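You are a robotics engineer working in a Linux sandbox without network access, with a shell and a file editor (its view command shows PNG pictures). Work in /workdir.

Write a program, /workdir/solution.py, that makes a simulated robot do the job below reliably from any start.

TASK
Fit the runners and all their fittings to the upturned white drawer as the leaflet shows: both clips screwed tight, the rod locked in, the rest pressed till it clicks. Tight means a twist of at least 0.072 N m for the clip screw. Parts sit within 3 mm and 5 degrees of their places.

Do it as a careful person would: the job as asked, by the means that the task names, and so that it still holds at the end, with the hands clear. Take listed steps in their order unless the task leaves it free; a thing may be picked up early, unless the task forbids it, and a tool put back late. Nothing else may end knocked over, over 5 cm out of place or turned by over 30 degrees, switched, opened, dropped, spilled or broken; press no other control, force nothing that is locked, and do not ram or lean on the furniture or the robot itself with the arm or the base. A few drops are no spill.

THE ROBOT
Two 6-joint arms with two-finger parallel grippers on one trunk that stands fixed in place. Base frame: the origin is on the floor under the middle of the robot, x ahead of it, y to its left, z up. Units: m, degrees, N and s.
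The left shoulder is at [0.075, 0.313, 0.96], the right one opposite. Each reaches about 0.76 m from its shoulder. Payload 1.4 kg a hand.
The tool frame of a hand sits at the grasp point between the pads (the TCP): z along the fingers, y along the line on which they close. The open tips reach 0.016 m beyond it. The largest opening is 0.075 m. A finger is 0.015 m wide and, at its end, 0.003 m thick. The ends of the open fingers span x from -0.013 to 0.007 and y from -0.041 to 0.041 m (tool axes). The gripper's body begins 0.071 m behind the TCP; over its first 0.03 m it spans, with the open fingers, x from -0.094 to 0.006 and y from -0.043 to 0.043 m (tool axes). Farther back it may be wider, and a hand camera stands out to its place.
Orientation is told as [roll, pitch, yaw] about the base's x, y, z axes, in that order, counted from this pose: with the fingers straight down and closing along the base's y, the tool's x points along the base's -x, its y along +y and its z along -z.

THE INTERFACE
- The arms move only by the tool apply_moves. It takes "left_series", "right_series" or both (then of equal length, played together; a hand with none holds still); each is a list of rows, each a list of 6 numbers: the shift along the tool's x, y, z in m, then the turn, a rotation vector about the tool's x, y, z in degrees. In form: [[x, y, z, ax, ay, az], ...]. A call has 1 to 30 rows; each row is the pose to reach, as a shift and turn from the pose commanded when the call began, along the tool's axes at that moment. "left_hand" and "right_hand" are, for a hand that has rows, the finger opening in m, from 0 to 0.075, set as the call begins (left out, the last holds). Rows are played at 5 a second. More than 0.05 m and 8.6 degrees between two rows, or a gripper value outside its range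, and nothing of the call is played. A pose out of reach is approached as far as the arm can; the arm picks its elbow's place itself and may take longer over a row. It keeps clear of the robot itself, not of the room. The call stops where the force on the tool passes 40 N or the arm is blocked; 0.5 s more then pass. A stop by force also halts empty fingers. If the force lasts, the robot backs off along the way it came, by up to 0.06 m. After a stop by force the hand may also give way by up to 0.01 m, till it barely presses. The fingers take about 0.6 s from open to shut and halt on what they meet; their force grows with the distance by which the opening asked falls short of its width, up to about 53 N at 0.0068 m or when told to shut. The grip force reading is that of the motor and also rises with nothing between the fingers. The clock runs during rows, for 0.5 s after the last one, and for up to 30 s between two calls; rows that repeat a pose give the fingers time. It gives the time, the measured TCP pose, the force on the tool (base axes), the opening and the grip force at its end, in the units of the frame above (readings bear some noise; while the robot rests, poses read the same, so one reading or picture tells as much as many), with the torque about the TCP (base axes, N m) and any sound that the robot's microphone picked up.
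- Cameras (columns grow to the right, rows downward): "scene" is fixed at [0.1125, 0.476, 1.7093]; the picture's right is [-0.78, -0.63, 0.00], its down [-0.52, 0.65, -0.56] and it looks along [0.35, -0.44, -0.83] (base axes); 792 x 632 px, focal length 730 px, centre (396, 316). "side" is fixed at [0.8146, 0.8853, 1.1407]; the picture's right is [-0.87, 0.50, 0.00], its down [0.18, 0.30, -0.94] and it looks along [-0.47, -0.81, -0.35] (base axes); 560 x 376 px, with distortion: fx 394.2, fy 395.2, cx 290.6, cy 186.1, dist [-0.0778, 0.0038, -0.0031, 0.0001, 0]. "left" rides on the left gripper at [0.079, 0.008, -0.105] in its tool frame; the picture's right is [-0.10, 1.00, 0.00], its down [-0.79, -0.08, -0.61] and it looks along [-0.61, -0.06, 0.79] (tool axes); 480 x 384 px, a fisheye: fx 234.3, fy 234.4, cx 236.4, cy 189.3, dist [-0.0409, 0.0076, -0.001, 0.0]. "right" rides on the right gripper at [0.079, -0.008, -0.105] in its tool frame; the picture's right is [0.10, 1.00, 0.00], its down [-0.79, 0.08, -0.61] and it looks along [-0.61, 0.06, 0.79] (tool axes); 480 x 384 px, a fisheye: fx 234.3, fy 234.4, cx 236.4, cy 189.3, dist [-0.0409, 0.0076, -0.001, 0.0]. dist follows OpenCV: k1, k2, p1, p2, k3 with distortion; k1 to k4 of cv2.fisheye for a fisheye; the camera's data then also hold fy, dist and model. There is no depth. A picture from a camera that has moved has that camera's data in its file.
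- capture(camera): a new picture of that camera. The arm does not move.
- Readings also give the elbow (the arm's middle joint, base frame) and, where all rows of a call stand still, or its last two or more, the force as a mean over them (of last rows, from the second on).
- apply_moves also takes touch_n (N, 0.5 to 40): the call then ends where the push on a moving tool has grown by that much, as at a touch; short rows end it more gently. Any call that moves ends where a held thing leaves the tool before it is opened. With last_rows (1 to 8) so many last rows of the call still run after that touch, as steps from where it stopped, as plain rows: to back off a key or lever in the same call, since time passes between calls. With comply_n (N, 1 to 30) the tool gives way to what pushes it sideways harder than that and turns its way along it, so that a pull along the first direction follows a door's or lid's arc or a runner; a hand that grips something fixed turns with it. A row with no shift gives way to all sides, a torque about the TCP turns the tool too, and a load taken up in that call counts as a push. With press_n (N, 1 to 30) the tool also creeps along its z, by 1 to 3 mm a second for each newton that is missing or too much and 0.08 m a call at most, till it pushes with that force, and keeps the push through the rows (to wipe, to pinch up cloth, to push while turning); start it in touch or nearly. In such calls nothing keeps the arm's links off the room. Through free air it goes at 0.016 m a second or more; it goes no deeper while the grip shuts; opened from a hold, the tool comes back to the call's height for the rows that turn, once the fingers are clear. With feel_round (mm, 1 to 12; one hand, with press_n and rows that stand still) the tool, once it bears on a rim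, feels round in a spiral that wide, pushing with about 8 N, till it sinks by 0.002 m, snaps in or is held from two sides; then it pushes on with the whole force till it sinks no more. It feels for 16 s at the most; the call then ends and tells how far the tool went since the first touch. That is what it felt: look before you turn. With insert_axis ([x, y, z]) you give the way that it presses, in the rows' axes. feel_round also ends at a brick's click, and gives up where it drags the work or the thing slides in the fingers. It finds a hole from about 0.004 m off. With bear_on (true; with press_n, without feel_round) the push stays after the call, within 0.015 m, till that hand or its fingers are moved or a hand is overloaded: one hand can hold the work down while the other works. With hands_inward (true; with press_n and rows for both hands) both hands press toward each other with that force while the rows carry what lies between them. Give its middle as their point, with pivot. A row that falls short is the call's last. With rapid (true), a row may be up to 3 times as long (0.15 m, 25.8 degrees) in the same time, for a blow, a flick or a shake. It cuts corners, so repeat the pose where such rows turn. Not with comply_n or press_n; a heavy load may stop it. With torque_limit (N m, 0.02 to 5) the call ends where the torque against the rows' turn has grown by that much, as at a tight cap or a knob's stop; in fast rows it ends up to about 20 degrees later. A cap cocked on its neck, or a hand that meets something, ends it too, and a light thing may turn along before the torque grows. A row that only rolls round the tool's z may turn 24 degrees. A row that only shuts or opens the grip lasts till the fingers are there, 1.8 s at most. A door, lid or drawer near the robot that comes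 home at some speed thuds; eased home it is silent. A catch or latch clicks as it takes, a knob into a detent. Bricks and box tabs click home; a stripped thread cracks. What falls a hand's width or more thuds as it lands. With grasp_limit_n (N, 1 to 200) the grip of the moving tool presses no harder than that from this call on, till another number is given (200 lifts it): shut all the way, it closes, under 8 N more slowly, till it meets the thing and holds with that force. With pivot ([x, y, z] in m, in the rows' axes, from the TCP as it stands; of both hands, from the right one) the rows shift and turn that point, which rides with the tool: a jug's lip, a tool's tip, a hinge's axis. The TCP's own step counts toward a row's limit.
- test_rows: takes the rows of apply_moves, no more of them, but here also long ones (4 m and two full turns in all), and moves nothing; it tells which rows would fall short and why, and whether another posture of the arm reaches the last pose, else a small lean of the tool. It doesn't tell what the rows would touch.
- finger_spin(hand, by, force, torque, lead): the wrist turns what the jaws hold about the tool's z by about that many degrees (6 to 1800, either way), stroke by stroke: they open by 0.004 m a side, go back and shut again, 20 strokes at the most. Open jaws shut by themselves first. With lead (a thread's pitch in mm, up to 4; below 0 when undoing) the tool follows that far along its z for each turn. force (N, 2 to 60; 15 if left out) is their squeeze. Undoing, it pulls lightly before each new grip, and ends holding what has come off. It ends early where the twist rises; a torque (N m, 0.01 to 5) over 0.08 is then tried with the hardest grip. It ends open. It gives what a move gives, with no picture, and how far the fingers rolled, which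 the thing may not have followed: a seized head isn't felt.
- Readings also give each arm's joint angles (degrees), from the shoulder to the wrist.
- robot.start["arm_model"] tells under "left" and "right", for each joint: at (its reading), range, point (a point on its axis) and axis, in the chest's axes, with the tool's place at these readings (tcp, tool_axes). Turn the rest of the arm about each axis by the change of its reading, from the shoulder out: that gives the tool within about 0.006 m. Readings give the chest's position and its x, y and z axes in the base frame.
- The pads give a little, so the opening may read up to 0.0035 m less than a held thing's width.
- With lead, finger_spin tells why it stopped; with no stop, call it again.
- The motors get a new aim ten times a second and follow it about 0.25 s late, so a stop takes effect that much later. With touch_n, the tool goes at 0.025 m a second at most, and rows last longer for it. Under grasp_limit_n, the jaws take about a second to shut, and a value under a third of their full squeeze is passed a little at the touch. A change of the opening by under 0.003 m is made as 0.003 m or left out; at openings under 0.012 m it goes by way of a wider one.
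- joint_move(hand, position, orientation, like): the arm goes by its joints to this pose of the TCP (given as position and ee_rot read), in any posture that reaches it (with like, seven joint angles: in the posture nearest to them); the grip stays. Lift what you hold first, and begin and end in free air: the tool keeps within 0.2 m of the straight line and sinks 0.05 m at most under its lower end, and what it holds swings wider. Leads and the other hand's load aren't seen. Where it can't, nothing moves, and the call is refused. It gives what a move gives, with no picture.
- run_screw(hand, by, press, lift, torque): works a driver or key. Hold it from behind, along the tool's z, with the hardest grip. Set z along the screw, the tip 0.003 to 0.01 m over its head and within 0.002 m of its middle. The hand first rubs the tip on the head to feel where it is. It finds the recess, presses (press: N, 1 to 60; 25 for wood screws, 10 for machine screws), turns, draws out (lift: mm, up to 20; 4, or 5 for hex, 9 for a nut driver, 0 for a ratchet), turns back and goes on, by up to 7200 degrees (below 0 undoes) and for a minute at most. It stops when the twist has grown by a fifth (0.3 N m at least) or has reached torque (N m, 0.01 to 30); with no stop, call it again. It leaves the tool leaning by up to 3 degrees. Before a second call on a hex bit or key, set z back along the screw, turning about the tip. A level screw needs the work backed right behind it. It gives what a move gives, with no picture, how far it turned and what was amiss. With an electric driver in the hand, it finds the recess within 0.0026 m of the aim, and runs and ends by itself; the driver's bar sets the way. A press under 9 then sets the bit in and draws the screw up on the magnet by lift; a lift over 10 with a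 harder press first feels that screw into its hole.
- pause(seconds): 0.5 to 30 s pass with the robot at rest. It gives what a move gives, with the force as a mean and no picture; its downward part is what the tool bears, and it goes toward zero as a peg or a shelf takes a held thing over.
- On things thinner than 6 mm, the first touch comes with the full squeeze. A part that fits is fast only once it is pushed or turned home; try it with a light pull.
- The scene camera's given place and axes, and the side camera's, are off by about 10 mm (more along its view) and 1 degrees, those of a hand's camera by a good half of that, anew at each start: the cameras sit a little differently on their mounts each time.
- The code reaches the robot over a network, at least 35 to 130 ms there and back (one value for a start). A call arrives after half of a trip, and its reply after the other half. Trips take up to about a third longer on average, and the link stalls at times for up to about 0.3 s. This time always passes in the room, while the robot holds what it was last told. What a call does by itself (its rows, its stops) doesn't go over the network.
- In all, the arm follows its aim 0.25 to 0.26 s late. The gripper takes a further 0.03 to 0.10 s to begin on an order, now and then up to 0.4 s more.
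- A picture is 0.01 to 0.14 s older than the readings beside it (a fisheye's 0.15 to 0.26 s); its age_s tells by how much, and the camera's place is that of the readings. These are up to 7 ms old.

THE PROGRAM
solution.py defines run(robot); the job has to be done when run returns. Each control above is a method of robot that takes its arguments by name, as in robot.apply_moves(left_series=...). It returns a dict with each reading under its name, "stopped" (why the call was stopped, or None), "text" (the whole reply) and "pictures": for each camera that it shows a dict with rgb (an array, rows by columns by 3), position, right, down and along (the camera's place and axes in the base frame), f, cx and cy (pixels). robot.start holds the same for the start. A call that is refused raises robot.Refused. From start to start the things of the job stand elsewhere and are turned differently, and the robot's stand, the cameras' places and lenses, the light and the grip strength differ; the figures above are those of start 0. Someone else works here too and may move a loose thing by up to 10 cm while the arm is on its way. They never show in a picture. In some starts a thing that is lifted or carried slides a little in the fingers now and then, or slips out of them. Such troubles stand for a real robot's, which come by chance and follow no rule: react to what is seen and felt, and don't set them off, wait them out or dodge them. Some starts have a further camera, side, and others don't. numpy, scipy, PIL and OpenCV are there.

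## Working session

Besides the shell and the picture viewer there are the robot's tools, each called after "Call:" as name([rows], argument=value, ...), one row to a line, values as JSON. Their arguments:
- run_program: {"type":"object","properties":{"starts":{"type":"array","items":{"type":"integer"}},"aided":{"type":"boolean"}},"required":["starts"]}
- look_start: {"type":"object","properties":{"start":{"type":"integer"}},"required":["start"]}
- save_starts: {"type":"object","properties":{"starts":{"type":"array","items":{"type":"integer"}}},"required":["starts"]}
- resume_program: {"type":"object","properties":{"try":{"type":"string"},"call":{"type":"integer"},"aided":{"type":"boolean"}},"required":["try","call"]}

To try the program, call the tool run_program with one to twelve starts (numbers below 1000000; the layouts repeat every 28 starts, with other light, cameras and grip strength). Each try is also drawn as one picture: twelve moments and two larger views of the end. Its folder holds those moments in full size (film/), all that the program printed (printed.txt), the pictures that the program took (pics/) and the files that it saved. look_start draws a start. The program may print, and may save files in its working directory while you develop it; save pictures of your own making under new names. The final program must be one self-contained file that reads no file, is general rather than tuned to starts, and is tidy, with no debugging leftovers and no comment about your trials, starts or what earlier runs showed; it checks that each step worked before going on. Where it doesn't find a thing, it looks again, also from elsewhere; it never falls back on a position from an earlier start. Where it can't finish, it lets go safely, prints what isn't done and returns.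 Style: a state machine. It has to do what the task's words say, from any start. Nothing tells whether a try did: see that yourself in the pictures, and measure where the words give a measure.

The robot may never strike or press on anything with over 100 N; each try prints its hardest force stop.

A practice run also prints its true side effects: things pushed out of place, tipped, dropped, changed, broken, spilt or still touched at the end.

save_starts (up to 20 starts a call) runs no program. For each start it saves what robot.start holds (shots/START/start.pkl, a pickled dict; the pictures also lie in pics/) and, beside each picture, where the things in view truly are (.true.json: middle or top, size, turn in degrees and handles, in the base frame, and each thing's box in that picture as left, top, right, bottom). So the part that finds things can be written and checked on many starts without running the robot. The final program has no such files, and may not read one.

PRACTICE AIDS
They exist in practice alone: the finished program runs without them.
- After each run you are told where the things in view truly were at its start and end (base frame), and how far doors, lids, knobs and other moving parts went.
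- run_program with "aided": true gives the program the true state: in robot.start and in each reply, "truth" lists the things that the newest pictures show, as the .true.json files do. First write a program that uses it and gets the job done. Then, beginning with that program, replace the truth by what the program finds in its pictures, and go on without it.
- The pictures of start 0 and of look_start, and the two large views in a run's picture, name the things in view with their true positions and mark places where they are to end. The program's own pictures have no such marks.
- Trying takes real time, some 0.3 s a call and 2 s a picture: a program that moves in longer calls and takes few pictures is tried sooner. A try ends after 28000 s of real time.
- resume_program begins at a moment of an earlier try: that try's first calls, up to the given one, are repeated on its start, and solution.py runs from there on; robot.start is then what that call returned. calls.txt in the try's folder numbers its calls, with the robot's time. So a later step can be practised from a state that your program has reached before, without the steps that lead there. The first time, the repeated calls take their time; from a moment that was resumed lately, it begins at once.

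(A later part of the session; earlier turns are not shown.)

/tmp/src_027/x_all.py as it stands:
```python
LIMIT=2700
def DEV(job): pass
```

```bash
cd /workdir; cat src/f_scene.py src/d_models.py; cat src/x_run.py src/x_dev.py src/x_all.py
```

```text
# ---------------------------------------------------------------- what is known of the scene

class Part:
    """One part: where it belongs, where it is (T) and in what state: slot, loose, lost, held, set (in its holes) or home."""

    def __init__(self, kind, hand):
        self.kind, self.hand, self.side = kind, hand, SIGN[hand]
        self.name = kind.name if kind.name == 'rod' else f'{hand} {kind.name}'
        self.long = kind.name in ('runner', 'rod')
        self.shape = Shape(mirrored(kind.solids(self.side), self.side), 3 if self.long else 1.5)
        flip = vec(1, self.side, 1) * MM
        self.slot = pose(None, kind.slot * flip)
        self.seat = pose(turn(EZ, 90) if kind.name == 'rod' else None, kind.seat * flip)
        self.T, self.state = self.slot, 'slot'
        self.axis = EX if kind.name == 'rod' else EZ if kind.folds == ROUND else None
        spins = [np.eye(3)] if self.axis is None else [turn(self.axis, a) for a in range(0, 360, 15)]
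        self.twins = np.array([turn(EZ, a) @ R for a in (0, 180)[:max(kind.folds, 1)] for R in spins])
        self.hull = self.shape.V[ConvexHull(self.shape.V).vertices]
        self.balance = np.average([s.V.mean(0) for s in self.shape.solids], 0, [ConvexHull(s.V).volume for s in self.shape.solids])
        self.rests, self.grips = self._rests(), None
        self.pegs = vec(0, 0, 0) if kind.name == 'rod' else self.shape.V[self.shape.V[:, 2] < -MM].mean(0) * vec(1, 1, 0)
        self.glints = kind.name == 'screw'
        self.hint = self.doubted = self.presumed = None
        self.failed, self.tries, self.hooked, self.turned, self.touched = [], 0, 0, 0, False

    def _rests(self):
        """The part's downward directions when it lies on a flat top, each with the tilt that it then survives."""
        V = self.hull
        if self.axis is not None:
            V = V[np.abs(V[:, 1]) < 0.01 * MM]
            V = np.vstack([V + 0.05 * EY, V - 0.05 * EY])
        hull, rests = ConvexHull(V), []
        for e in hull.equations:
            height = -(e[:3] @ self.balance + e[3])
            if any(between(e[:3], d) < 2 for down, _ in rests for d in self.twins @ down) or height > 0.04:
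                continue
            flat = (V[np.abs(V @ e[:3] + e[3]) < 0.05 * MM] - self.balance) @ facing(e[:3]).T
            margin = math.degrees(math.atan2(-ConvexHull(flat[:, :2]).equations[:, 2].max(), height))
            if margin > 2:
                rests.append((e[:3], margin))
        return rests

    def body(self, T=None):
        return Body(self.shape, self.T if T is None else T, self.name)

    def nearest(self, T, goal):
        """Of the poses that look the same as T, the one nearest to goal."""
        R = max(T[:3, :3] @ self.twins, key=lambda R: np.sum(R * goal[:3, :3]))
        if self.axis is not None:
            R = R @ exp3(self.axis * (log3(R.T @ goal[:3, :3]) @ self.axis))
        return pose(R, T[:3, 3])

    def apart(self, A, B):
        """How far the part's farthest point moves from one pose to the other."""
        return float(np.linalg.norm(apply(self.nearest(A, B), self.hull) - apply(B, self.hull), axis=1).max())


def facing(down):
    """The least turn that makes this direction point down."""
    axis = np.cross(down, -EZ)
    return turn(axis if norm(axis) > 1e-6 else EY, between(down, -EZ))


class Scene:
    def __init__(self):
        self.table = Body(Shape(table_solids(), 20), np.eye(4), 'table')
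        self.board = Body(Shape(board_solids(), 4), np.eye(4), 'board')
        self.driver = Body(Shape(driver_solids(), 10), np.eye(4), 'driver')
        self.drawer = Body(Shape(drawer_solids(), 3), np.eye(4), 'drawer')
        self.parts = [Part(kind, hand) for kind in KINDS.values() for hand in SIGN if (kind.name, hand) != ('rod', 'right')]
        self.ground = ground_heights(self.table.T)

    def follow(self, M):
        """Takes in that the board has slid by M, and with it the frame in which all is told."""
        self.table = self.table.moved(inv(M))
        self.ground = ground_heights(self.table.T)
        for part in self.parts:
            if part.hint is not None and part.hint[2] < BOARD_TOP * MM:
                x, y, z = apply(inv(M), part.hint)
                part.hint = vec(math.copysign(max(abs(x), 0.187), x) if abs(y) < 0.43 else x, y, z)

    def displaced(self, hand):
        """How much farther from the robot this hand's end of the board is than it was at first."""
        return apply(inv(self.table.T), HANDLE_Y * SIGN[hand] * EY)[0]

    def in_range(self, points):
        """Whether points lie where nothing but the table and the job's things is to be seen."""
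        x, y, z = apply(inv(self.table.T), points).T
        behind = np.where(y > 0, 0.283, 0.235) + 0.2 * (np.abs(y) > 0.54)
        on_board = (z > 0.01) & (np.abs(points[:, :2]) < (0.176, 0.431)).all(1)
        return on_board | (z > -0.001) & (x > -0.1945) & (x < behind) & (y > -0.6) & (y < 0.58)

    def part(self, kind, hand):
        return next(p for p in self.parts if p.kind.name == kind and p.hand == hand)

    def bodies(self, *states, without=None):
        return [p.body() for p in self.parts if p.state in states and p is not without]

    def landmarks(self, without=None):
        return [self.board, self.drawer] + self.bodies('slot', 'home', without=without)

    def surroundings(self, without=None):
        return [self.table, self.driver] + self.bodies('loose', 'set', without=without)

    def locate(self, view, covariance, without=None, start=None):
        """Corrects a view's pose by the board and what is fixed on it; covariance is about the camera's place."""
        moving, fixed, eye = self.landmarks(without), self.surroundings(without), view.T[:3, 3]
        prior = np.linalg.inv(covariance)

        def merit(fit):
            x = offset_of(fit.M, eye)
            return fit.score - min(0.012 * x @ prior @ x, 0.15 if fit.count > 300 else 1.0)

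        spread = view.focal[0] * (math.sqrt(np.trace(covariance[3:, 3:])) + math.sqrt(np.trace(covariance[:3, :3])) / 0.2)
        fits = [Fit([view], moving, fixed, eye, prior, start, (5, 3.5, 2.5, 1.5))]
        if merit(fits[0]) < 0.55 or spread > 10 and start is None:
            for start in best_swings(view, moving, fixed, min(max(2 * spread, 10), 36), (-4, -2, 0, 2, 4) if spread > 12 else (0,), 3):
                fits.append(Fit([view], moving, fixed, eye, prior, start, (10, 8, 6, 4, 2.5, 1.5)))
                if merit(fits[-1]) > 0.6:
                    break
        best = max(fits, key=merit)
        return best, merit(best)


def about(covariance, old, new):
    """The covariance of a shift and turn about one point, told about another."""
    A = np.eye(6)
    A[:3, 3:] = np.cross(np.eye(3), new - old).T
    return A @ covariance @ A.T


def look(arm, scene, without=None, load=None):
    """A picture from the hand whose pose is found from the scene; the arm learns from it. load is a body in the tool frame."""
    view, tool = arm.view(), arm.pose()
    fingers = view.own
    view.own = fingers + ([] if load is None else [load.moved(inv(arm.mount))])
    eye = view.T[:3, 3]
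    doubt = 4 * about(arm.calibration.doubt(arm.q), tool[:3, 3], eye)
    start = search_board(view, scene, np.eye(4), 0.09, 8)[1] if arm.calibration.last is None else None
    fit, view.score = scene.locate(view, doubt, without, start)
    if view.score > 0.4 and fit.count > 60:
        view.T = inv(fit.M) @ view.T
        tool = view.T @ inv(arm.mount)
        arm.calibration.learn(arm.q, arm.lag(), tool, *(about(C, eye, tool[:3, 3]) for C in (doubt, fit.covariance)))
    view.tool, view.own = tool, fingers
    return view


def search_board(view, scene, middle, reach, swing):
    """The score and the pose of the board that fits the view best, within this reach and swing of a pose."""
    bodies = [scene.board, scene.drawer]
    edges = Edges(view, [b.moved(middle) for b in bodies], [scene.table.moved(middle)] + view.riders(), 150)
    if len(edges) < 20:
        return 0.0, middle
    steps = np.linspace(-reach, reach, 41 if reach < 0.1 else 61)
    shifts = np.array([[x, y, 0] for x in steps for y in steps])
    places, totals = [], []
    for yaw in np.linspace(-swing, swing, 2 * round(swing / 3) + 1):
        M = nudge(np.r_[0, 0, 0, 0, 0, math.radians(yaw)], middle[:3, 3])
        P, _, normal = edges.place(M)
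        pixels = view.project((P[:, None] + shifts).reshape(-1, 3))
        pure = edges.response(pixels.reshape(len(P), -1, 2), normal, 2.5)[1] * view.inside(pixels).reshape(len(P), -1)
        totals.append(edges.weight @ (pure ** 2 / (pure ** 2 + 2.0 ** 2)))
        places += [shifted(M @ middle, shift) for shift in shifts]
    found = []
    for i in np.argsort(-np.concatenate(totals))[:200]:
        if len(found) < 4 and all(gap(places[i], T)[0] > 0.1 * reach + 0.005 for _, T, _ in found):
            fit = Fit([view], [b.moved(places[i]) for b in bodies], [], places[i][:3, 3], stiffness(0.02, 2),
                      None, (14, 10, 8, 6, 4, 2.5, 1.5))
            found.append((fit.score * (fit.count > 150), places[i], fit.M @ places[i]))
    return max(found, key=lambda f: f[0])[::2]


def find_board(pictures, scene):
    """The board's pose in the base frame from the first picture that shows it, or None."""
    for camera in ('scene', 'side', 'left', 'right'):
        if camera in pictures:
            view = View(pictures[camera])
            score, T = search_board(view, scene, pose(None, (0.45, 0, TABLE_HEIGHT)), 0.24, 18)
            if score > 0.35:
                eye = view.T[:3, 3]
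                ray = T[:3, 3] - eye
                return pose(turn(EZ, math.degrees(math.atan2(T[1, 0], T[0, 0]))), eye + ray * (TABLE_HEIGHT - eye[2]) / ray[2])
    return None

# ---------------------------------------------------------------- the job's things, in mm
# The board frame has its origin on the table under the middle of the board, with x away from the robot.
# A part's frame has its origin on the face that bears when the part is home, with z up and x as the board's.

TABLE_HEIGHT = 0.72
BOARD_TOP, FLOOR_TOP = 18, 85
HANDLE_Y = 395 * MM
CLIP_AT, RUNNER_AT = vec(-88, 72, FLOOR_TOP), vec(5, 114, FLOOR_TOP)
CLIP_TOP, RUNNER_TOP = CLIP_AT + vec(0, 0, 12), RUNNER_AT + vec(0, 0, 22)
CLIP_PEGS, RUNNER_PEGS = [(-4, -17), (-18, 18)], [(-85, 4), (75, 4)]


def clip_solids(side):
    return [box('black', -11, 26, -26, 26, 0, 12), box('black', -26, -11, -9, 26, 0, 12),
            round_hole('deep', -12, 0, 2.4, 12), round_hole('deep', 12, 12, 3.1, 12),
            slot_hole('deep', 14, -14, 14.8, 5.7, 12)] + [peg('black', x, y, 2.8, -6, 0, sides=12) for x, y in CLIP_PEGS]


def screw_solids(side):
    return [lathe('steel', 0, 0, [(4.5, 0), (4.5, 3), (3.6, 4)], sides=16), peg('steel', 0, 0, 2, -18, 0, sides=12)]


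def wheel_solids(side):
    return [peg('grey', 0, 0, 10.8, 0, 9.8), peg('grey', 0, 0, 2.8, -7, 0, sides=12)]


def lever_solids(side):
    return [soft_box('red', -21, 21, -7, 7, 0, 9.7, 1.2), soft_box('red', 13, 21, -7, 7, 6, 17.6, 1.2),
            box('red', -6, 8, -2.5, 2.5, -7, 0)]


def runner_solids(side):
    holes = [round_hole('deep', -100, 0, 3.2, 21.8), slot_hole('deep', 0, 0, 30.8, 5.8, 21.8),
             slot_hole('deep', 94, 0, 14.6, 5.8, 21.8)]
    lugs = [box('steel', x - 15, x + 15, 11, 13, 21.8, 37.5) for x in (-59, 59)]
    return [box('steel', -117, 117, -13, 13, 0, 21.8)] + holes + lugs \
        + [peg('steel', x, y, 2.8, -6, 0, sides=12) for x, y in RUNNER_PEGS]


def damper_solids(side):
    return [soft_box('blue', -26, 26, -8, 8, 0, 15.7, 1.5), box('blue', -21, 9, -2.5, 2.5, -6, 0),
            peg('steel', 0, 8, 1.7, -42, -26, 0, 10), box('ivory', -47, -42, -4.8, 4.8, 2.5, 13.5)]


def buffer_solids(side):
    return [lathe('black', 0, 0, [(7.8, 0), (7.8, 11), (7, 13), (5, 14)]), peg('black', 0, 0, 2.8, -7, 0, sides=12)]


def bearing_solids(side):
    paint = 'ivory' if side > 0 else 'black'
    return [box(paint, -13.8, -4.6, -10.8, 10.8, 0, 21.6), box(paint, 4.6, 13.8, -10.8, 10.8, 0, 21.6),
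            box(paint, -4.6, 4.6, -10.8, 10.8, 0, 7.5), box(paint, -7, 7, -2.5, 2.5, -6, 0)]


def rod_solids(side):
    return [peg('steel', 0, 0, 4.1, -124, 124, 0, 12)] + [peg('grey', 0, 0, 9.6, x - 4, x + 4, 0, 16) for x in (-97, 97)]


def lock_solids(side):
    return [soft_box('orange', -14, 14, -11, 11, 0, 8.6, 1), box('orange', -4, 4, -10, 10, -5, 0)]


class Kind:
    """A kind of part, as it lies on the left side: its places, what it goes into, how deep, how high it is let go,
    its weight and the push that it takes."""

    def __init__(self, name, solids, slot, seat, host, depth, folds, stands=0, weight=0.0, push=24):
        self.name, self.solids, self.slot, self.seat, self.weight, self.push = name, solids, slot, seat, weight, push
        self.host, self.depth, self.folds, self.stands = host, depth * MM, folds, stands * MM


ROUND = 0
KINDS = {k.name: k for k in (
    Kind('clip', clip_solids, vec(-115, 285, BOARD_TOP), CLIP_AT, 'drawer', 6, 1, push=10),
    Kind('screw', screw_solids, vec(-135, 345, BOARD_TOP + 8), CLIP_TOP + vec(-12, 0, 0), 'clip', 18, ROUND, 5, push=3),
    Kind('wheel', wheel_solids, vec(-80, 345, BOARD_TOP), CLIP_TOP + vec(12, 12, 0), 'clip', 7, ROUND),
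    Kind('lever', lever_solids, vec(-31, 285, BOARD_TOP), CLIP_TOP + vec(13, -14, 0), 'clip', 7, 1),
    Kind('runner', runner_solids, vec(0, 212, BOARD_TOP), RUNNER_AT, 'drawer', 6, 1, weight=1.3, push=28),
    Kind('damper', damper_solids, vec(76, 275, BOARD_TOP), RUNNER_TOP + vec(6, 0, 0), 'runner', 6, 1),
    Kind('buffer', buffer_solids, vec(-25, 345, BOARD_TOP), RUNNER_TOP + vec(-100, 0, 0), 'runner', 7, ROUND),
    Kind('bearing', bearing_solids, vec(40, 330, BOARD_TOP), RUNNER_TOP + vec(94, 0, 0), 'runner', 6, 2),
    Kind('rod', rod_solids, vec(0, 395, 36), RUNNER_TOP * vec(1, 0, 1) + vec(94, 0, 12), 'bearing', 14, 2, weight=0.8, push=6),
    Kind('lock', lock_solids, vec(105, 330, BOARD_TOP), RUNNER_TOP + vec(94, 0, 22), 'bearing', 5, 2))}


def both_sides(solids):
    return solids + mirrored(solids, -1)


def table_solids():
    return [box('table', -195.5, 520, -605, 590, -30, 0)]


def board_solids():
    top = BOARD_TOP
    stops = [box('block', 96, 137.5, 140.5, 152.5, top, 29.5), box('block', -132, -102, 155.7, 167.7, top, 29.5),
             box('block', -145.5, -133.7, 130, 167.7, top, 29.5)]
    slots = [slot_hole('pit', 105, 330, 8.6, 20, top), slot_hole('pit', -30, 285, 14.8, 5.8, top),
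             slot_hole('pit', 70, 275, 30.8, 5.8, top), slot_hole('pit', 40, 330, 14.8, 5.8, top),
             round_hole('pit', -80, 345, 3.1, top), round_hole('pit', -25, 345, 3.1, top), round_hole('pit', -135, 345, 2.3, top)]
    slots += [round_hole('pit', x - 115, y + 285, 3.1, top) for x, y in CLIP_PEGS]
    slots += [round_hole('pit', x, y + 212, 3.1, top) for x, y in RUNNER_PEGS]
    cradle = [box('block', x - 5, x + 5, 395 + a, 395 + b, top, 37.5) for x in (-60, 60) for a, b in ((4.6, 10), (-10, -4.6))]
    return [box('board', -175, 175, -430, 430, 0, top)] + both_sides(stops + slots) + cradle


def driver_solids():
    y, z = -395, 33
    rails = [box('block', -105, 100, y + a, y + a + 5, BOARD_TOP, 25) for a in (-23, 18)]
    return rails + [peg('yellow', y, z, 15, -108, -92, 0, 12), lathe('black', y, z, [(17, -92), (17, -55), (13, -25)], 0, 12),
                    peg('yellow', y, z, 13, -25, -2, 0, 12), peg('steel', y, z, 3, -2, 100, 0, 8)]


def drawer_solids():
    holes = [round_hole('bore', *(CLIP_AT[:2] + at), 3.1, FLOOR_TOP) for at in CLIP_PEGS]
    holes += [round_hole('bore', *(RUNNER_AT[:2] + at), 3.1, FLOOR_TOP) for at in RUNNER_PEGS]
    half = [box('white', -115, 125, 127.8, 140, BOARD_TOP, 98), round_hole('bore', -100, 72, 2.3, FLOOR_TOP)] + holes
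    return [box('white', -115, 125, -127.8, 127.8, BOARD_TOP, FLOOR_TOP), box('white', 112.6, 125, -96.2, 96.2, FLOOR_TOP, 98),
            box('walnut', -132.8, -114.9, -154.8, 154.8, BOARD_TOP, 110)] + both_sides(half)


# ---------------------------------------------------------------- the gripper, in mm and in its tool frame

FINGER = [(9.6, 6.8, -3.9, 0, 0, 2.5, 3.4), (8.2, 6.5, -5.4, 0, 0, 3.1, 3.8), (-4.3, 6.7, -16.5, 0.6, 0, 5.2, 5.7),
          (-17.3, 6.9, -28.9, 1.5, 0.9, 7.5, 8.2), (-33.7, 7.1, -43.1, 2.7, 1.8, 14.1, 14.9),
          (-46.7, 7, -58, 3.4, 3.4, 19.7, 20.6), (-55.9, 7.6, -80.4, 5.6, 4.9, 22.8, 24.5), (-67.6, 8.2, -92, 7.5, 6, 24.6, 24.6)]
LONG_FINGER = FINGER[:-1] + [(-74.4, 4, -73, 7.5, 8.9, 25.4, 22.3)]
TIP, WIDEST = 10.9 * MM, 0.075


def finger_solids(profile, x0, x1):
    """A finger whose pad lies in the plane y = 0, and its slide."""
    rings = [[[near, a, z], [far, b, z], [near, c, z], [far, d, z]] for z, near, far, a, b, c, d in profile]
    return [('hand', np.array(upper + lower, float)) for upper, lower in zip(rings, rings[1:])] + [box('hand', x0, x1, -35, 20, -77, -69.5)]


def palm_solids():
    return [box('hand', -84, 0, -36.9, 36.9, -91.3, -75.9), peg('hand', -44, 0, 28.8, -165, -91.5, sides=12)]


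class Gripper:
    """The bodies of a hand and the place where its camera is meant to sit."""

    def __init__(self, hand):
        self.side = side = SIGN[hand]
        self.fingers = [Shape(mirrored(finger_solids(LONG_FINGER, -33.4, 7.7), side), 2),
                        Shape(mirrored(finger_solids(FINGER, -93.7, -46.3), -side), 2)]
        self.palm = Shape(palm_solids(), 3)
        along = unit(vec(-0.6085, -0.06 * side, 0.7914))
        right = unit(np.cross(along, EZ))
        self.camera = pose(np.c_[right, np.cross(along, right), along], (0.0798, 0.0078 * side, -0.11))

    def bodies(self, opening, T=np.eye(4)):
        half = self.side * opening / 2
        return [Body(self.fingers[0], T @ pose(None, (0, half, 0))), Body(self.fingers[1], T @ pose(None, (0, -half, 0))),
                Body(self.palm, T)]

def fmt(a):
    if isinstance(a,(float,np.floating)): return f'{a:.4g}'
    if isinstance(a,np.ndarray): return '['+' '.join(f'{x:.1f}' for x in a.ravel())+']'
    if isinstance(a,(tuple,list)): return '('+' '.join(map(fmt,a))+')'
    return str(a)
SPY=None
def note(*a): log(f'{SPY.t:5.0f} '+' '.join(map(fmt,a)))
def truths():
    B=inv(BOARD);return [dict(t,centre=apply(B,t['centre'])) for t in SPY.truth]
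def truth_of(job,part,near):
    if not SPY.truth or BOARD is None: return None
    L=[t for t in truths() if NAMES[part.kind.name] in t['name']]
    if not L: return None
    t=min(L,key=lambda t:norm(t['centre']-near))
    return t if norm(t['centre']-near)<0.12 else None
def told(job,part,near):
    t=truth_of(job,part,near)
    return '' if t is None else 'TRUE'+fmt((t['centre']*1e3,t['yaw'],t['tilt']))
def told_off(job,part,T):
    c=part.body(T).centre();t=truth_of(job,part,c)
    return f'tilt {between(T[:3,2],EZ):.0f}'+('' if t is None else f"/{t['tilt']} ERR"+fmt((c-t['centre'])*1e3))
def note_board(job,M):
    global BOARD
    if BOARD is not None:
        SPY.capture(camera='scene');A,B=[],[]
        for p in job.scene.parts:
            if p.state in('slot','home'):
                c=p.body().centre();guess=apply(BOARD0@inv(job.scene.table.T),c)
                L=[t['centre'] for t in SPY.truth if NAMES[p.kind.name] in t['name'] and norm(t['centre']-guess)<0.03]
                if len(L)==1: A.append(c[:2]);B.append(L[0][:2])
        if len(A)>2:
            A,B=np.array(A),np.array(B);a,b=A-A.mean(0),B-B.mean(0);R=turn(EZ,math.degrees(math.atan2((a[:,0]*b[:,1]-a[:,1]*b[:,0]).sum(),(a*b).sum())))
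            BOARD=pose(R,np.r_[B.mean(0)-R[:2,:2]@A.mean(0),.72])
    ends=lambda T:vec(*[apply(T,HANDLE_Y*s*EY)[0] for s in(1,-1)],T[1,3])*1e3
    note('moved',ends(inv(job.scene.table.T)),'' if BOARD is None else ('TRUE',ends(inv(BOARD0)@BOARD)),'corr',off(M,np.eye(4)))
VIEWS=open('views.pk','wb')
def note_view(job,view,expected):
    SPY.pics+=1
    d=keep(view,hand=job.arm.hand,n=SPY.pics,call=SPY.n,tool=view.tool,held=job.held,part=job.part and job.part.name,parts=[(p.state,p.T) for p in job.scene.parts],q=job.arm.q,mount=job.arm.mount,base=job.arm.calibration.base,table=job.scene.table.T);del d['rgb']
    pickle.dump(d,VIEWS);VIEWS.flush();note(f'  view {SPY.pics} #{SPY.n}',round(view.score,2),off(view.tool,expected))
def att(T): return f"lean{between(T[:3,2],-EZ):.0f}{'c' if T[2,0]<-0.05 else 'f'} cz{T[2,1]:.1f}"
def note_part(job): note('==',job.part.name,job.part.state,job.part.tries,f'#{SPY.n}',job.part.body().centre()*1e3,f'tilt {between(job.part.T[:3,2],EZ):.0f}')
def note_take(job,t):
    if t is None: return note('take NONE')
    G=inv(t.held);note(f'take {t.plan.arm.hand[0].upper()} {t.strain:.1f}/{t.cost:.1f} w{t.width*1e3:.0f} o{t.opening*1e3:.0f}',att(t.tool),'tip',apply(G,(0,0,TIP))*1e3,'c',G[:3,1],'ROUGH'*t.rough)
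def note_leave(job,L): note('leave',L and (L[1],att(L[0]@inv(job.held)),L[0][:3,3]*1e3,f'tilt {between(L[0][:3,2],EZ):.0f}'))
def run(robot):
    global SPY,BOARD,BOARD0
    SPY=robot=Spy(robot);BOARD=BOARD0=true_board(robot) if robot.start.get('truth') else None
    scene=Scene();board=find_board(robot.start['pictures'],scene);note('board',board[:3,3]*1e3)
    job=Job(robot,scene,board);DEV(job);state,troubles=job.choose,0;skipped=[];late=False
    while troubles<25:
        if state is None: break
        if state==job.restore:
            p=next((p for p in job.order if p.state!='home'),None)
            if p is not None and p.tries>MOST_TRIES and robot.t<LIMIT:
                skipped.append(p);note('GIVE UP',p.name)
                job.order=[o for o in job.order if o is not p and not(o.kind.host==p.kind.name and p.hand in(o.hand,'left' if o.kind.name=='rod' else ''))];state=job.choose
        if robot.t>LIMIT and job.held is None and state==job.choose and not late:
            note('TIME');late=True;skipped+=job.order;job.order=[];job.unsurveyed=[]
        if robot.t>LIMIT+400: break
        try: state=state()
        except Exception as e:
            note('TROUBLE',state.__name__,repr(e)[:100],traceback.format_exc()[-700:] if not isinstance(e,Trouble) else [f.name for f in traceback.extract_tb(e.__traceback__)][1:-1]);state=job.recover;troubles+=1+4*(not isinstance(e,Trouble))
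    job.finish();note('END',stamp(robot))
    print('left:',[p.name for p in skipped+job.order if p.state!='home'],'troubles',troubles,stamp(robot)[:40])

import pickle,os,time,traceback,resource
np.set_printoptions(precision=2,suppress=True,linewidth=200)
LOG=open('log.txt','w',buffering=1)
def log(*a): print(*a,file=LOG)
NAMES={'clip':'locking clip','screw':'clip screw','wheel':'height wheel','lever':'release lever','runner':'runner','damper':'soft close damper','buffer':'end buffer','bearing':'rod bearing','rod':'pinion rod','lock':'rod lock'}
def true_board(robot):
    t=[t for t in robot.start['truth'] if t['name']=='right runner'][0]['centre']
    return pose(None,(t[0],t[1]+0.212,0.72))
class Spy:
    def __init__(s,robot): s.r=robot;s.start=robot.start;s.Refused=robot.Refused;s.n=0;s.pics=0;s.real={};s.t0=time.time();s.truth=robot.start.get('truth');s.t=0
    def __getattr__(s,name):
        def call(**k):
            t0=time.time();r=getattr(s.r,name)(**k);s.real[name]=s.real.get(name,0)+time.time()-t0;s.n+=1;s.t=r.get('t',s.t)
            if r.get('truth'): s.truth=r['truth']
            extra={a:b for a,b in r.items() if a not in('text','pictures','truth','t','taken','stops so far','head pan, tilt') and not a.startswith(('left_','right_','chest')) and 'joints allow' not in a and b}
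            if extra: log(f'   #{s.n} t={s.t:.0f}',name,extra)
            return r
        return call
def told(robot,board,part,near):
    L=[t for t in robot.truth if NAMES[part.kind.name] in t['name']]
    if not L: return None
    t=min(L,key=lambda t:norm(t['centre']-board[:3,3]-near))
    return ((t['centre']-board[:3,3])*1e3).round(0),t['yaw'],t['tilt'],((np.array(t['foot_top_z'])-.72)*1e3).round(0)
def off(A,B): return np.r_[(A-B)[:3,3]*1e3,np.degrees(log3(A[:3,:3]@B[:3,:3].T))]
def stamp(robot): return f"sim {robot.t:.0f} calls {robot.n} real {time.time()-robot.t0:.0f} cpu {time.process_time():.0f} rss {resource.getrusage(0).ru_maxrss//1024} "+' '.join(f'{k} {v:.0f}' for k,v in robot.real.items())
def keep(view,**more):
    return dict(rgb=view.rgb.astype(np.uint8),T=view.T.copy(),focal=view.focal,middle=view.middle,dist=view.dist,model=view.model,own=[b.T for b in view.own],score=getattr(view,'score',0),**more)
START=int(os.getcwd().split('start')[1]) if 'start' in os.getcwd() else 0
LIMIT=3500
def DEV(job): pass
```

```bash
cd /workdir; cat src/i_find.py; cat src/a_base.py
```

```text
# ---------------------------------------------------------------- finding parts

WOOD, NEUTRAL, RED, ORANGE, BLUE = range(5)
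FAMILY = np.array([WOOD if PAINT[name] in WOODEN else {'red': RED, 'orange': ORANGE, 'blue': BLUE}.get(name, NEUTRAL) for name in PAINTS])
TINTS = {'board': (0, 0, 0), 'table': (-0.2, -0.26, -0.26), 'white': (0.17, 0.3, 0.54)}
LIGHTNESS = {'black': -1.25, 'steel': -0.3, 'grey': -0.4, 'ivory': 0.05}


def main_paint(part):
    return part.shape.solids[0].paint


def colours_of(view, scene, bodies):
    """Each pixel's colour family and lightness, judged against the wood and the drawer in the same picture."""
    if view.colours is None:
        logs = np.log(cv2.GaussianBlur(view.rgb, (0, 0), 0.7) + 3)
        y, x = np.mgrid[4:view.height:8, 4:view.width:8].reshape(2, -1)
        rays = view.rays(np.c_[x, y])
        depth, _, _, paint, _ = cast(view.T[:3, 3], rays, bodies)
        paint[~view.inside(np.c_[x, y]) | ~scene.in_range(view.T[:3, 3] + rays * np.minimum(depth, 9)[:, None])] = 0
        known = [logs[y, x][paint == PAINT[name]] - tint for name, tint in TINTS.items()]
        known = np.vstack(known) if sum(map(len, known)) > 10 else np.log(COLOURS[[PAINT['board']]])
        logs -= np.median(known - known[:, 1:2], 0) + np.median(known[:, 1])
        red, blue = logs[..., 0] - logs[..., 1], logs[..., 2] - logs[..., 1]
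        cool, light = blue - red, logs[..., 1]
        rules = [(red > 0.26) & (blue < -0.55 * red) & (cool < np.interp(light, (-1.8, -0.8), (-1.3, -0.55))), (red > 0.5), cool > 0.75,
                 cool > np.interp(light, (-1.9, -1.5, -1.15, -0.5), (-0.25, -0.12, 0.02, 0.16))]
        view.colours = np.select(rules, [ORANGE, RED, BLUE, NEUTRAL], WOOD).astype(np.uint8), light
    return view.colours


class Patch:
    """The pixels of a view round a place: what is known to lie there, and where something else shows."""

    def __init__(self, view, scene, part=None, centre=None, radius=None):
        bodies = scene.landmarks(part) + scene.surroundings(part) + view.riders()
        family, light = colours_of(view, scene, bodies)
        self.view, self.eye = view, view.T[:3, 3]
        low, high = vec(0, 0), vec(view.width, view.height)
        if centre is not None:
            middle, reach = view.project(centre)[0], 1.15 * view.focal[0] * radius / max(norm(centre - self.eye), 0.05) + 3
            low, high = np.clip(middle - reach, low, high - 4), np.clip(middle + reach, low + 4, high)
        window = np.s_[int(low[1]):int(high[1]), int(low[0]):int(high[0])]
        y, x = np.mgrid[window]
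        self.size, self.pixels = x.shape, np.c_[x.ravel(), y.ravel()].astype(float)
        self.rays = view.rays(self.pixels)
        self.depth, _, _, paint, normal = cast(self.eye, self.rays, bodies)
        self.behind = self.eye + self.rays * np.minimum(self.depth, 9)[:, None]
        fair = view.inside(self.pixels) & scene.in_range(self.behind) & self._shrunk(self.depth > 0.095, 4)
        wood = self._shrunk(fair & (FAMILY[paint] == WOOD) & (paint > 0))
        white = self._shrunk(fair & (paint == PAINT['white']) & (normal[:, 2] > 0.9))
        self.rgb, self.light, shows = view.rgb[window], light[window].ravel(), family[window].ravel()
        shade = cv2.morphologyEx(light, cv2.MORPH_CLOSE, np.ones((45, 45)))[window].ravel()
        dark = self.light < np.maximum(shade, (np.median(self.light[white]) if white.any() else 0) - 0.4) - 0.45
        self.plain = wood | white
        self.shows = np.where(wood | white & ((shows != NEUTRAL) | dark), shows, WOOD)
        self.shows[white & (shows == WOOD) & dark] = NEUTRAL
        self.family = shows

    def _shrunk(self, mask, by=2):
        return cv2.erode(mask.reshape(self.size).astype(np.uint8), disk(by)).ravel() > 0

    def blobs(self, family):
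        """The connected areas of one colour family, as lists of pixel numbers."""
        mask = cv2.morphologyEx((self.shows == family).reshape(self.size).astype(np.uint8), cv2.MORPH_OPEN, disk(0.9))
        count, labels = cv2.connectedComponents(cv2.dilate(mask, disk(1.4)))
        labels = (labels * mask).ravel()
        at = np.flatnonzero(labels)
        return [at[labels[at] == k] for k in range(1, count)]

    def filled(self, mask):
        """The mask with those pixels of its blurred rim that are more like its inside than like what lies round it."""
        def mean(where):
            weight = where.reshape(self.size).astype(np.float32)
            share = cv2.GaussianBlur(weight, (0, 0), 2.0)[..., None] + 1e-6
            return cv2.GaussianBlur(self.rgb * weight[..., None], (0, 0), 2.0) / share

        rim = ~self._shrunk(~mask, 2)
        inside, outside = (((self.rgb - mean(where)) ** 2).sum(2).ravel() for where in (mask, ~rim))
        return mask | rim & self.plain & (inside < outside)

    def drawn(self, body):
        """The pixels in which the body would show, and the colour family of each."""
        depth, _, _, paint, _ = cast(self.eye, self.rays, [body])
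        return depth < self.depth + 0.001, FAMILY[paint]

    def cover(self, body):
        """How many of the body's pixels lie before a plain background, and how many of those have its colours."""
        drawn, family = self.drawn(body)
        drawn &= self.plain
        return vec(drawn.sum(), (self.shows == family)[drawn].sum())


class Spot:
    """A place where a picture shows something that isn't accounted for."""

    def __init__(self, patch, pixels, family):
        behind = patch.behind[pixels]
        ray = unit(patch.rays[pixels].mean(0))
        self.ground = float(np.percentile(behind[:, 2], 30))
        far = (self.ground + 0.007 - patch.eye[2]) / min(ray[2], -0.05)
        self.place, self.family, self.far = patch.eye + far * ray, family, far
        self.area = len(pixels) * (far / patch.view.focal[0]) ** 2
        self.light = float(np.median(patch.light[pixels]))
        self.girth = math.sqrt(np.linalg.eigvalsh(np.cov(patch.pixels[pixels].T))[0] + 0.1) * 4 * far / patch.view.focal[0]

    def unlike(self, part):
        """How badly the spot's size and shade suit the part."""
        paint = main_paint(part)
        if FAMILY[paint] != self.family:
            return math.inf
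        size = math.log(self.area / (0.22 * ConvexHull(part.hull).area))
        shade = self.light - LIGHTNESS.get(list(PAINTS)[paint], self.light)
        return (size / (1.1 if size < 0 else 0.5)) ** 2 + (shade / 0.55) ** 2 + self.far / 0.25


def spots_in(view, scene, part=None):
    patch = Patch(view, scene, part)
    spots = [Spot(patch, pixels, family) for family in (NEUTRAL, RED, ORANGE, BLUE) for pixels in patch.blobs(family) if len(pixels) > 14]
    return [s for s in spots if s.area > 25 * MM * MM and s.girth > 0.0045 and s.far < 0.42]


def even_turns(step):
    """Downward directions spread evenly over the sphere."""
    n = int(41253 / step ** 2)
    z, a = 1 - (2 * np.arange(n) + 1) / n, np.arange(n) * math.pi * (3 - math.sqrt(5))
    return np.c_[np.sqrt(1 - z * z) * np.cos(a), np.sqrt(1 - z * z) * np.sin(a), z]


def orientations(part):
    """Orientations to try for a loose part, each with the number of its rest, or -1 if it leans."""
    if part.axis is None:
        downs = even_turns(13)
    else:
        downs = np.array([turn(EY, a) @ part.axis for a in range(0, 181, 6)])
    yaws = lambda step: np.array([turn(EZ, a) for a in range(0, 360, step)])
    flat = np.vstack([yaws(4) @ facing(down) for down, _ in part.rests])
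    others = np.vstack([yaws(12) @ facing(down) for down in downs])
    return np.vstack([flat, others]), np.r_[np.repeat(np.arange(len(part.rests)), 90), np.full(len(others), -1)]


class Sighting:
    """The pose of a part near a place, from its outline and edges in some views."""

    def __init__(self, part, views, scene, space, place):
        self.part, self.views, self.space = part, views, space
        self.fixed = scene.landmarks(part) + scene.surroundings(part)
        self.patches = [Patch(v, scene, part, place, 1.5 * part.shape.radius + 0.012) for v in views]
        self.masks = [self._mask(patch, place) for patch in self.patches]
        self.score, self.lead, self.T = 0.0, 0.0, None
        if max(mask.sum() for mask in self.masks) < 20:
            return
        self.ranked = sorted((self.polished(*guess) for guess in self._guesses()), key=lambda found: -found[0])
        self.score, self.T = self.ranked[0][:2]
        self.lead = self.score - max([s for s, T, *_ in self.ranked if part.apart(T, self.T) > 0.004], default=0.0)
        self.light = np.clip(np.median(np.concatenate([patch.light[mask] for patch, mask in zip(self.patches, self.masks)])), -1.5, 0.1)
        self.score -= np.interp(abs(self.light - LIGHTNESS.get(list(PAINTS)[main_paint(part)], self.light)), (0.55, 0.95), (0, 0.3))

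    def _mask(self, patch, place):
        mask, way = np.zeros(len(patch.pixels), bool), unit(place - patch.eye)
        blobs = patch.blobs(FAMILY[main_paint(self.part)])
        misses = [np.linalg.norm(patch.rays[b] - way, axis=1).min() * norm(place - patch.eye) for b in blobs]
        near = [(len(b) / (1 + (miss / 0.006) ** 2), i) for i, (b, miss) in enumerate(zip(blobs, misses)) if miss < 0.02]
        if near:
            first = blobs[max(near)[1]]
            for b in blobs:
                spread = np.linalg.norm(patch.rays[b] - patch.rays[first].mean(0), axis=1).max() * norm(place - patch.eye)
                mask[b] = b is first or (spread < self.part.shape.radius and len(b) > 8)
            mask = patch.filled(mask)
            patch.shows[mask] = FAMILY[main_paint(self.part)]
        return mask

    def _tangents(self):
        """Planes through the cameras that touch the outline, and whether the part surely ends there."""
        normals, offsets, sure, grounds = [], [], [], []
        for patch, mask in zip(self.patches, self.masks):
            if mask.sum() < 20:
                continue
            px, ground = patch.pixels[mask], np.percentile(patch.behind[mask, 2], 20)
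            hidden = (~patch.plain | (patch.behind[:, 2] > ground + 0.003)) & ~mask
            hidden = cv2.dilate(hidden.reshape(patch.size).astype(np.uint8), disk(2)).ravel()[mask] > 0
            grounds.append(ground)
            for a in np.arange(16) * math.pi / 8:
                u = vec(math.cos(a), math.sin(a))
                i = (px @ u).argmax()
                edge = px[i] + 0.5 * u
                rays = patch.view.rays(np.array([edge, edge + vec(-u[1], u[0])]))
                normals.append(unit(np.cross(rays[1], rays[0])))
                offsets.append(normals[-1] @ patch.eye)
                sure.append(not hidden[i])
        return np.array(normals), np.array(offsets), np.array(sure), min(grounds)

    def _guesses(self):
        part, family = self.part, FAMILY[main_paint(self.part)]
        N, D, sure, ground = self._tangents()
        V = np.vstack([s.V for s in part.shape.solids if FAMILY[s.paint] == family])
        V = V[ConvexHull(V).vertices].astype(np.float32)
        R, rests = orientations(part)
        reach = np.vstack([((N @ some).astype(np.float32) @ V.T).max(2) for some in np.array_split(R, 1 + len(R) // 500)])
        A, b = np.vstack([N, EZ]), np.c_[D - reach, ground - (R[:, 2] @ part.hull.T).min(1)]
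        weight = np.r_[np.where(sure, 1, 0.02), 6.0]
        p = b * weight @ A @ np.linalg.inv(A.T @ (A * weight[:, None]))
        miss = (p @ A.T - b) / MM
        miss[:, :-1] = np.where(sure, miss[:, :-1], np.minimum(miss[:, :-1], 0))
        cost = np.log1p((miss / 0.8) ** 2).mean(1)
        corners = part.hull[::1 + len(part.hull) // 24] @ R.transpose(0, 2, 1) + p[:, None]
        cost += 0.5 * (corners[..., 2] < self.space.height(corners) - 0.003).mean(1)
        guesses = []
        for wanted, more in [(rests == k, 1) for k, rest in enumerate(part.rests) if rest[1] > 9] + [(rests >= 0, 4), (rests < 0, 6)]:
            count = len(guesses) + more
            for i in np.flatnonzero(wanted)[np.argsort(cost[wanted])][:400]:
                T = pose(R[i], p[i])
                if len(guesses) < count and all(angle(part.nearest(T, G)[:3, :3].T @ G[:3, :3]) > 22 for G, _ in guesses):
                    guesses.append((T, part.rests[rests[i]][1] if rests[i] >= 0 else 0))
        return guesses

    def polished(self, T, steadiness):
        """A guess moved on to the pictures' edges, with its score; steadiness is the tilt that its rest survives, if it has one."""
        part, flat = self.part, steadiness > 0
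        body, slack = part.body(T), 0.006 if part.long else 0.0015
        prior = stiffness((slack, slack, 0.0004), (1.5, 1.5, 8)) if flat else stiffness((slack, slack, 0.001), 8)
        fit = Fit(self.views, [body], self.fixed, body.centre(), prior, None, (9, 6) * part.long + (4, 2.5, 1.5), 150 + 250 * part.long)
        T = fit.M @ T
        both = either = 0
        for patch, mask in zip(self.patches, self.masks):
            drawn, family = patch.drawn(part.body(T))
            drawn &= patch.plain
            both += (drawn & (patch.shows == family)).sum()
            either += (drawn | mask).sum()
        overlap = both / max(either, 1)
        corners = apply(T, part.hull)
        lowest = (corners[:, 2] - self.space.height(corners)).min()
        leans = self.space.height(corners, 2).max() > corners[:, 2].min() + 0.005
        unlikely = np.interp(steadiness, (5, 15), (0.06, 0)) if flat else 0.045 if leans else 0.1
        return 0.6 * overlap + 0.4 * fit.score - unlikely - 0.02 * min(max(abs(lowest) / MM - 1.5, 0), 2), T, overlap, fit.score, flat
import math
import re

import cv2
import numpy as np
from scipy.spatial import ConvexHull
from scipy.spatial.transform import Rotation

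MM = 1e-3
EX, EY, EZ = np.eye(3)
DOWN = np.diag([-1.0, 1.0, -1.0])


# ---------------------------------------------------------------- rigid motions

def vec(*values):
    return np.array(values, float)


def unit(v):
    return v / max(np.linalg.norm(v), 1e-12)


def norm(v):
    return float(np.linalg.norm(v))


def exp3(w):
    return cv2.Rodrigues(np.asarray(w, float))[0]


def log3(R):
    return Rotation.from_matrix(R).as_rotvec()


def turn(axis, degrees):
    return exp3(unit(np.asarray(axis, float)) * math.radians(degrees))


def angle(R):
    return math.degrees(math.acos(min(1.0, max(-1.0, (R[0, 0] + R[1, 1] + R[2, 2] - 1) / 2))))


def between(a, b):
    return math.degrees(math.acos(min(1.0, max(-1.0, float(unit(a) @ unit(b))))))


def pose(R=None, p=(0, 0, 0)):
    T = np.eye(4)
    if R is not None:
        T[:3, :3] = R
    T[:3, 3] = p
    return T


def inv(T):
    return pose(T[:3, :3].T, -T[:3, :3].T @ T[:3, 3])


def apply(T, points):
    return np.asarray(points) @ T[:3, :3].T + T[:3, 3]


def shifted(T, d):
    return pose(T[:3, :3], T[:3, 3] + d)


def blend(A, B, s):
    R = A[:3, :3] @ exp3(s * log3(A[:3, :3].T @ B[:3, :3]))
    return pose(R, A[:3, 3] + s * (B[:3, 3] - A[:3, 3]))


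def gap(A, B):
    return norm(A[:3, 3] - B[:3, 3]), angle(A[:3, :3].T @ B[:3, :3])


def from_rpy(rpy):
    return Rotation.from_euler('xyz', rpy, degrees=True).as_matrix() @ DOWN


# ---------------------------------------------------------------- arm kinematics

UPPER, FORE, LINK, FORE_BEND = 0.264, 0.25226, 0.074, math.radians(13.76)
WRIST = vec(-0.044, 0, -0.1663)
LOW = np.radians([-140, -88, 2, -88, -88, -118])
HIGH = np.radians([140, 118, 175, 88, 88, 118])
SPRING = vec(80, 80, 80, 10, 10, 10)
LEAST_BEND = 13
SIGN = {'left': 1, 'right': -1}


def rot_x(a):
    c, s = math.cos(a), math.sin(a)
    return np.array([[1, 0, 0], [0, c, -s], [0, s, c]])


def rot_y(a):
    c, s = math.cos(a), math.sin(a)
    return np.array([[c, 0, s], [0, 1, 0], [-s, 0, c]])


def rot_z(a):
    c, s = math.cos(a), math.sin(a)
    return np.array([[c, -s, 0], [s, c, 0], [0, 0, 1]])


def shoulder(hand):
    return vec(0.06, 0.3 * SIGN[hand], 0.96)


def chain(hand, q):
    """The tool's pose, and a point on each joint's axis with that axis."""
    Z = rot_z(q[0])
    along = lambda a: Z @ vec(math.sin(a), 0, math.cos(a))
    p1 = shoulder(hand) + 0.02 * Z[:, 0]
    p2 = p1 + UPPER * along(q[1])
    p3 = p2 + FORE * along(q[1] + q[2] - FORE_BEND)
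    p4 = p3 + LINK * along(q[1] + q[2] + q[3])
    R4 = Z @ rot_y(q[1] + q[2] + q[3])
    R = R4 @ rot_x(q[4]) @ rot_z(q[5])
    points = np.array([shoulder(hand), p1, p2, p3, p4, p4])
    axes = np.array([EZ, Z[:, 1], Z[:, 1], Z[:, 1], R4[:, 0], R[:, 2]])
    return pose(R, p4 - R @ WRIST), points, axes


def forward(hand, q):
    return chain(hand, q)[0]


def forward_many(hand, q):
    a = np.cumsum(q[:, 1:4], 1) - [0, FORE_BEND, 0]
    out, up = 0.02 + np.sin(a) @ [UPPER, FORE, LINK], np.cos(a) @ [UPPER, FORE, LINK]
    R = (Rotation.from_euler('ZYX', np.c_[q[:, 0], a[:, 2], q[:, 4]]) * Rotation.from_rotvec(q[:, 5:] * EZ)).as_matrix()
    return R, shoulder(hand) + np.c_[out * np.cos(q[:, 0]), out * np.sin(q[:, 0]), up] - R @ WRIST


def levers(q):
    """How far the hand's weight hangs out from each joint."""
    a = np.cumsum(q[:, 1:4], 1) - [0, FORE_BEND, 0]
    c, s = np.cos(q[:, 4]), np.sin(q[:, 4])
    x, y = 0.014 * np.cos(q[:, 5]), 0.014 * np.sin(q[:, 5])
    out = np.sin(a) * [UPPER, FORE, LINK]
    out[:, 2] += np.cos(a[:, 2]) * x + np.sin(a[:, 2]) * (y * s + 0.0663 * c)
    return np.c_[0 * x, np.cumsum(out[:, ::-1], 1)[:, ::-1], (0.0663 * s - y * c) * np.cos(a[:, 2]), 0 * x]


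def balls_at(hand, R, p, q):
    """Centres of the balls that cover the camera, the hand's motor (two) and the wrist (three)."""
    on_hand = np.array([[87, 8.5 * SIGN[hand], -115], [-44, 0, -110], [-44, 0, -140]]) * MM @ R.transpose(0, 2, 1) + p[:, None]
    wrist = p + R @ WRIST
    across = np.cos(q[:, 5:]) * R[:, :, 0] - np.sin(q[:, 5:]) * R[:, :, 1]
    knuckle = wrist - LINK * (np.sin(q[:, 4:5]) * np.cross(R[:, :, 2], across) + np.cos(q[:, 4:5]) * R[:, :, 2])
    return np.concatenate([on_hand, np.stack([wrist, wrist - 0.06 * across, knuckle], 1)], 1)


def trunk_room(hand, q):
    """How far the arm stays outside the zone that the robot keeps free round its own trunk."""
    R, p = forward_many(hand, q)
    corners = np.array([[x, side * y, z] for x, y, z in ((0, 38, 0), (-85, 35, -75), (0, 50, -70)) for side in (1, -1)]) * MM
    P = np.concatenate([balls_at(hand, R, p, q), corners @ R.transpose(0, 2, 1) + p[:, None]], 1)
    bar = np.stack([P[..., 0] - 0.157, np.abs(P[..., 1]) - 0.43, np.abs(P[..., 2] - 0.824) - 0.031], -1)
    bar = np.linalg.norm(np.maximum(bar, 0), axis=-1) + np.minimum(bar.max(-1), 0)
    column = np.hypot(np.hypot(P[..., 0] - 0.06, np.abs(P[..., 1]) - 0.3), np.maximum(0.85 - P[..., 2], 0)) - 0.055
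    return (np.minimum(bar, column) - vec(21, 37, 30, 34, 50, 55, 20, 20, 33, 33, 22, 22) * MM).min(1)


def room_of(hand, q):
    """Degrees to the nearest joint limit, to the stretched elbow or, roughly, to the trunk."""
    room = np.minimum(np.degrees(np.minimum(q - LOW, HIGH - q).min(1)), (np.degrees(q[:, 2] - FORE_BEND) - LEAST_BEND) / 2)
    ahead = np.sin(np.cumsum(q[:, 1:4], 1) - [0, FORE_BEND, 0]) @ [UPPER, FORE, LINK] * np.cos(q[:, 0])
    near = np.flatnonzero((room > -3) & (ahead < 0.3))
    if len(near):
        room[near] = np.minimum(room[near], trunk_room(hand, q[near]) / (2.5 * MM))
    return room


def loaded(hand, q, points, force):
    """The commands under which the tool, held at these joint angles, pushes with a force at these points of its own."""
    def along(q):
        R, p = forward_many(hand, q)
        return (p + (R @ points[..., None])[..., 0]) @ force

    return q + np.array([along(q + 1e-4 * e) - along(q - 1e-4 * e) for e in np.eye(6)]).T / 2e-4 / SPRING


def jacobian(hand, q):
    T, points, axes = chain(hand, q)
    return np.vstack([np.cross(axes, T[:3, 3] - points).T, axes.T])


def solve_many(hand, R, p):
    """Elbow-up joint angles for many tool poses; one that is out of reach gets a stretched elbow."""
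    w = p + R @ WRIST - shoulder(hand)
    q0 = np.arctan2(w[:, 1], w[:, 0])
    c, s = np.cos(q0)[:, None], np.sin(q0)[:, None]
    radial, side = c * R[:, 0] + s * R[:, 1], c * R[:, 1] - s * R[:, 0]
    q4 = -np.arcsin(np.clip(side[:, 2], -1, 1))
    q5 = np.arctan2(side[:, 0], side[:, 1])
    total = np.arctan2(radial[:, 2], R[:, 2, 2]) % (2 * math.pi)
    r = np.hypot(w[:, 0], w[:, 1]) - 0.02 - LINK * np.sin(total)
    z = w[:, 2] - LINK * np.cos(total)
    bend = np.arccos(np.clip((r * r + z * z - UPPER ** 2 - FORE ** 2) / (2 * UPPER * FORE), -1, 1))
    q1 = np.arctan2(r, z) - np.arctan2(FORE * np.sin(bend), UPPER + FORE * np.cos(bend))
    return np.stack([q0, q1, bend + FORE_BEND, total - q1 - bend - FORE_BEND, q4, q5], 1)


def solve(hand, T):
    return solve_many(hand, T[None, :3, :3], T[None, :3, 3])[0]


def read_pose(hand, reply):
    return pose(from_rpy(reply[hand + '_ee_rot']), reply[hand + '_position'])


def rows_of(start, poses):
    back = inv(start)
    steps = [back @ T for T in poses]
    return [[float(v) for v in np.r_[S[:3, 3], np.degrees(log3(S[:3, :3]))]] for S in steps]
```

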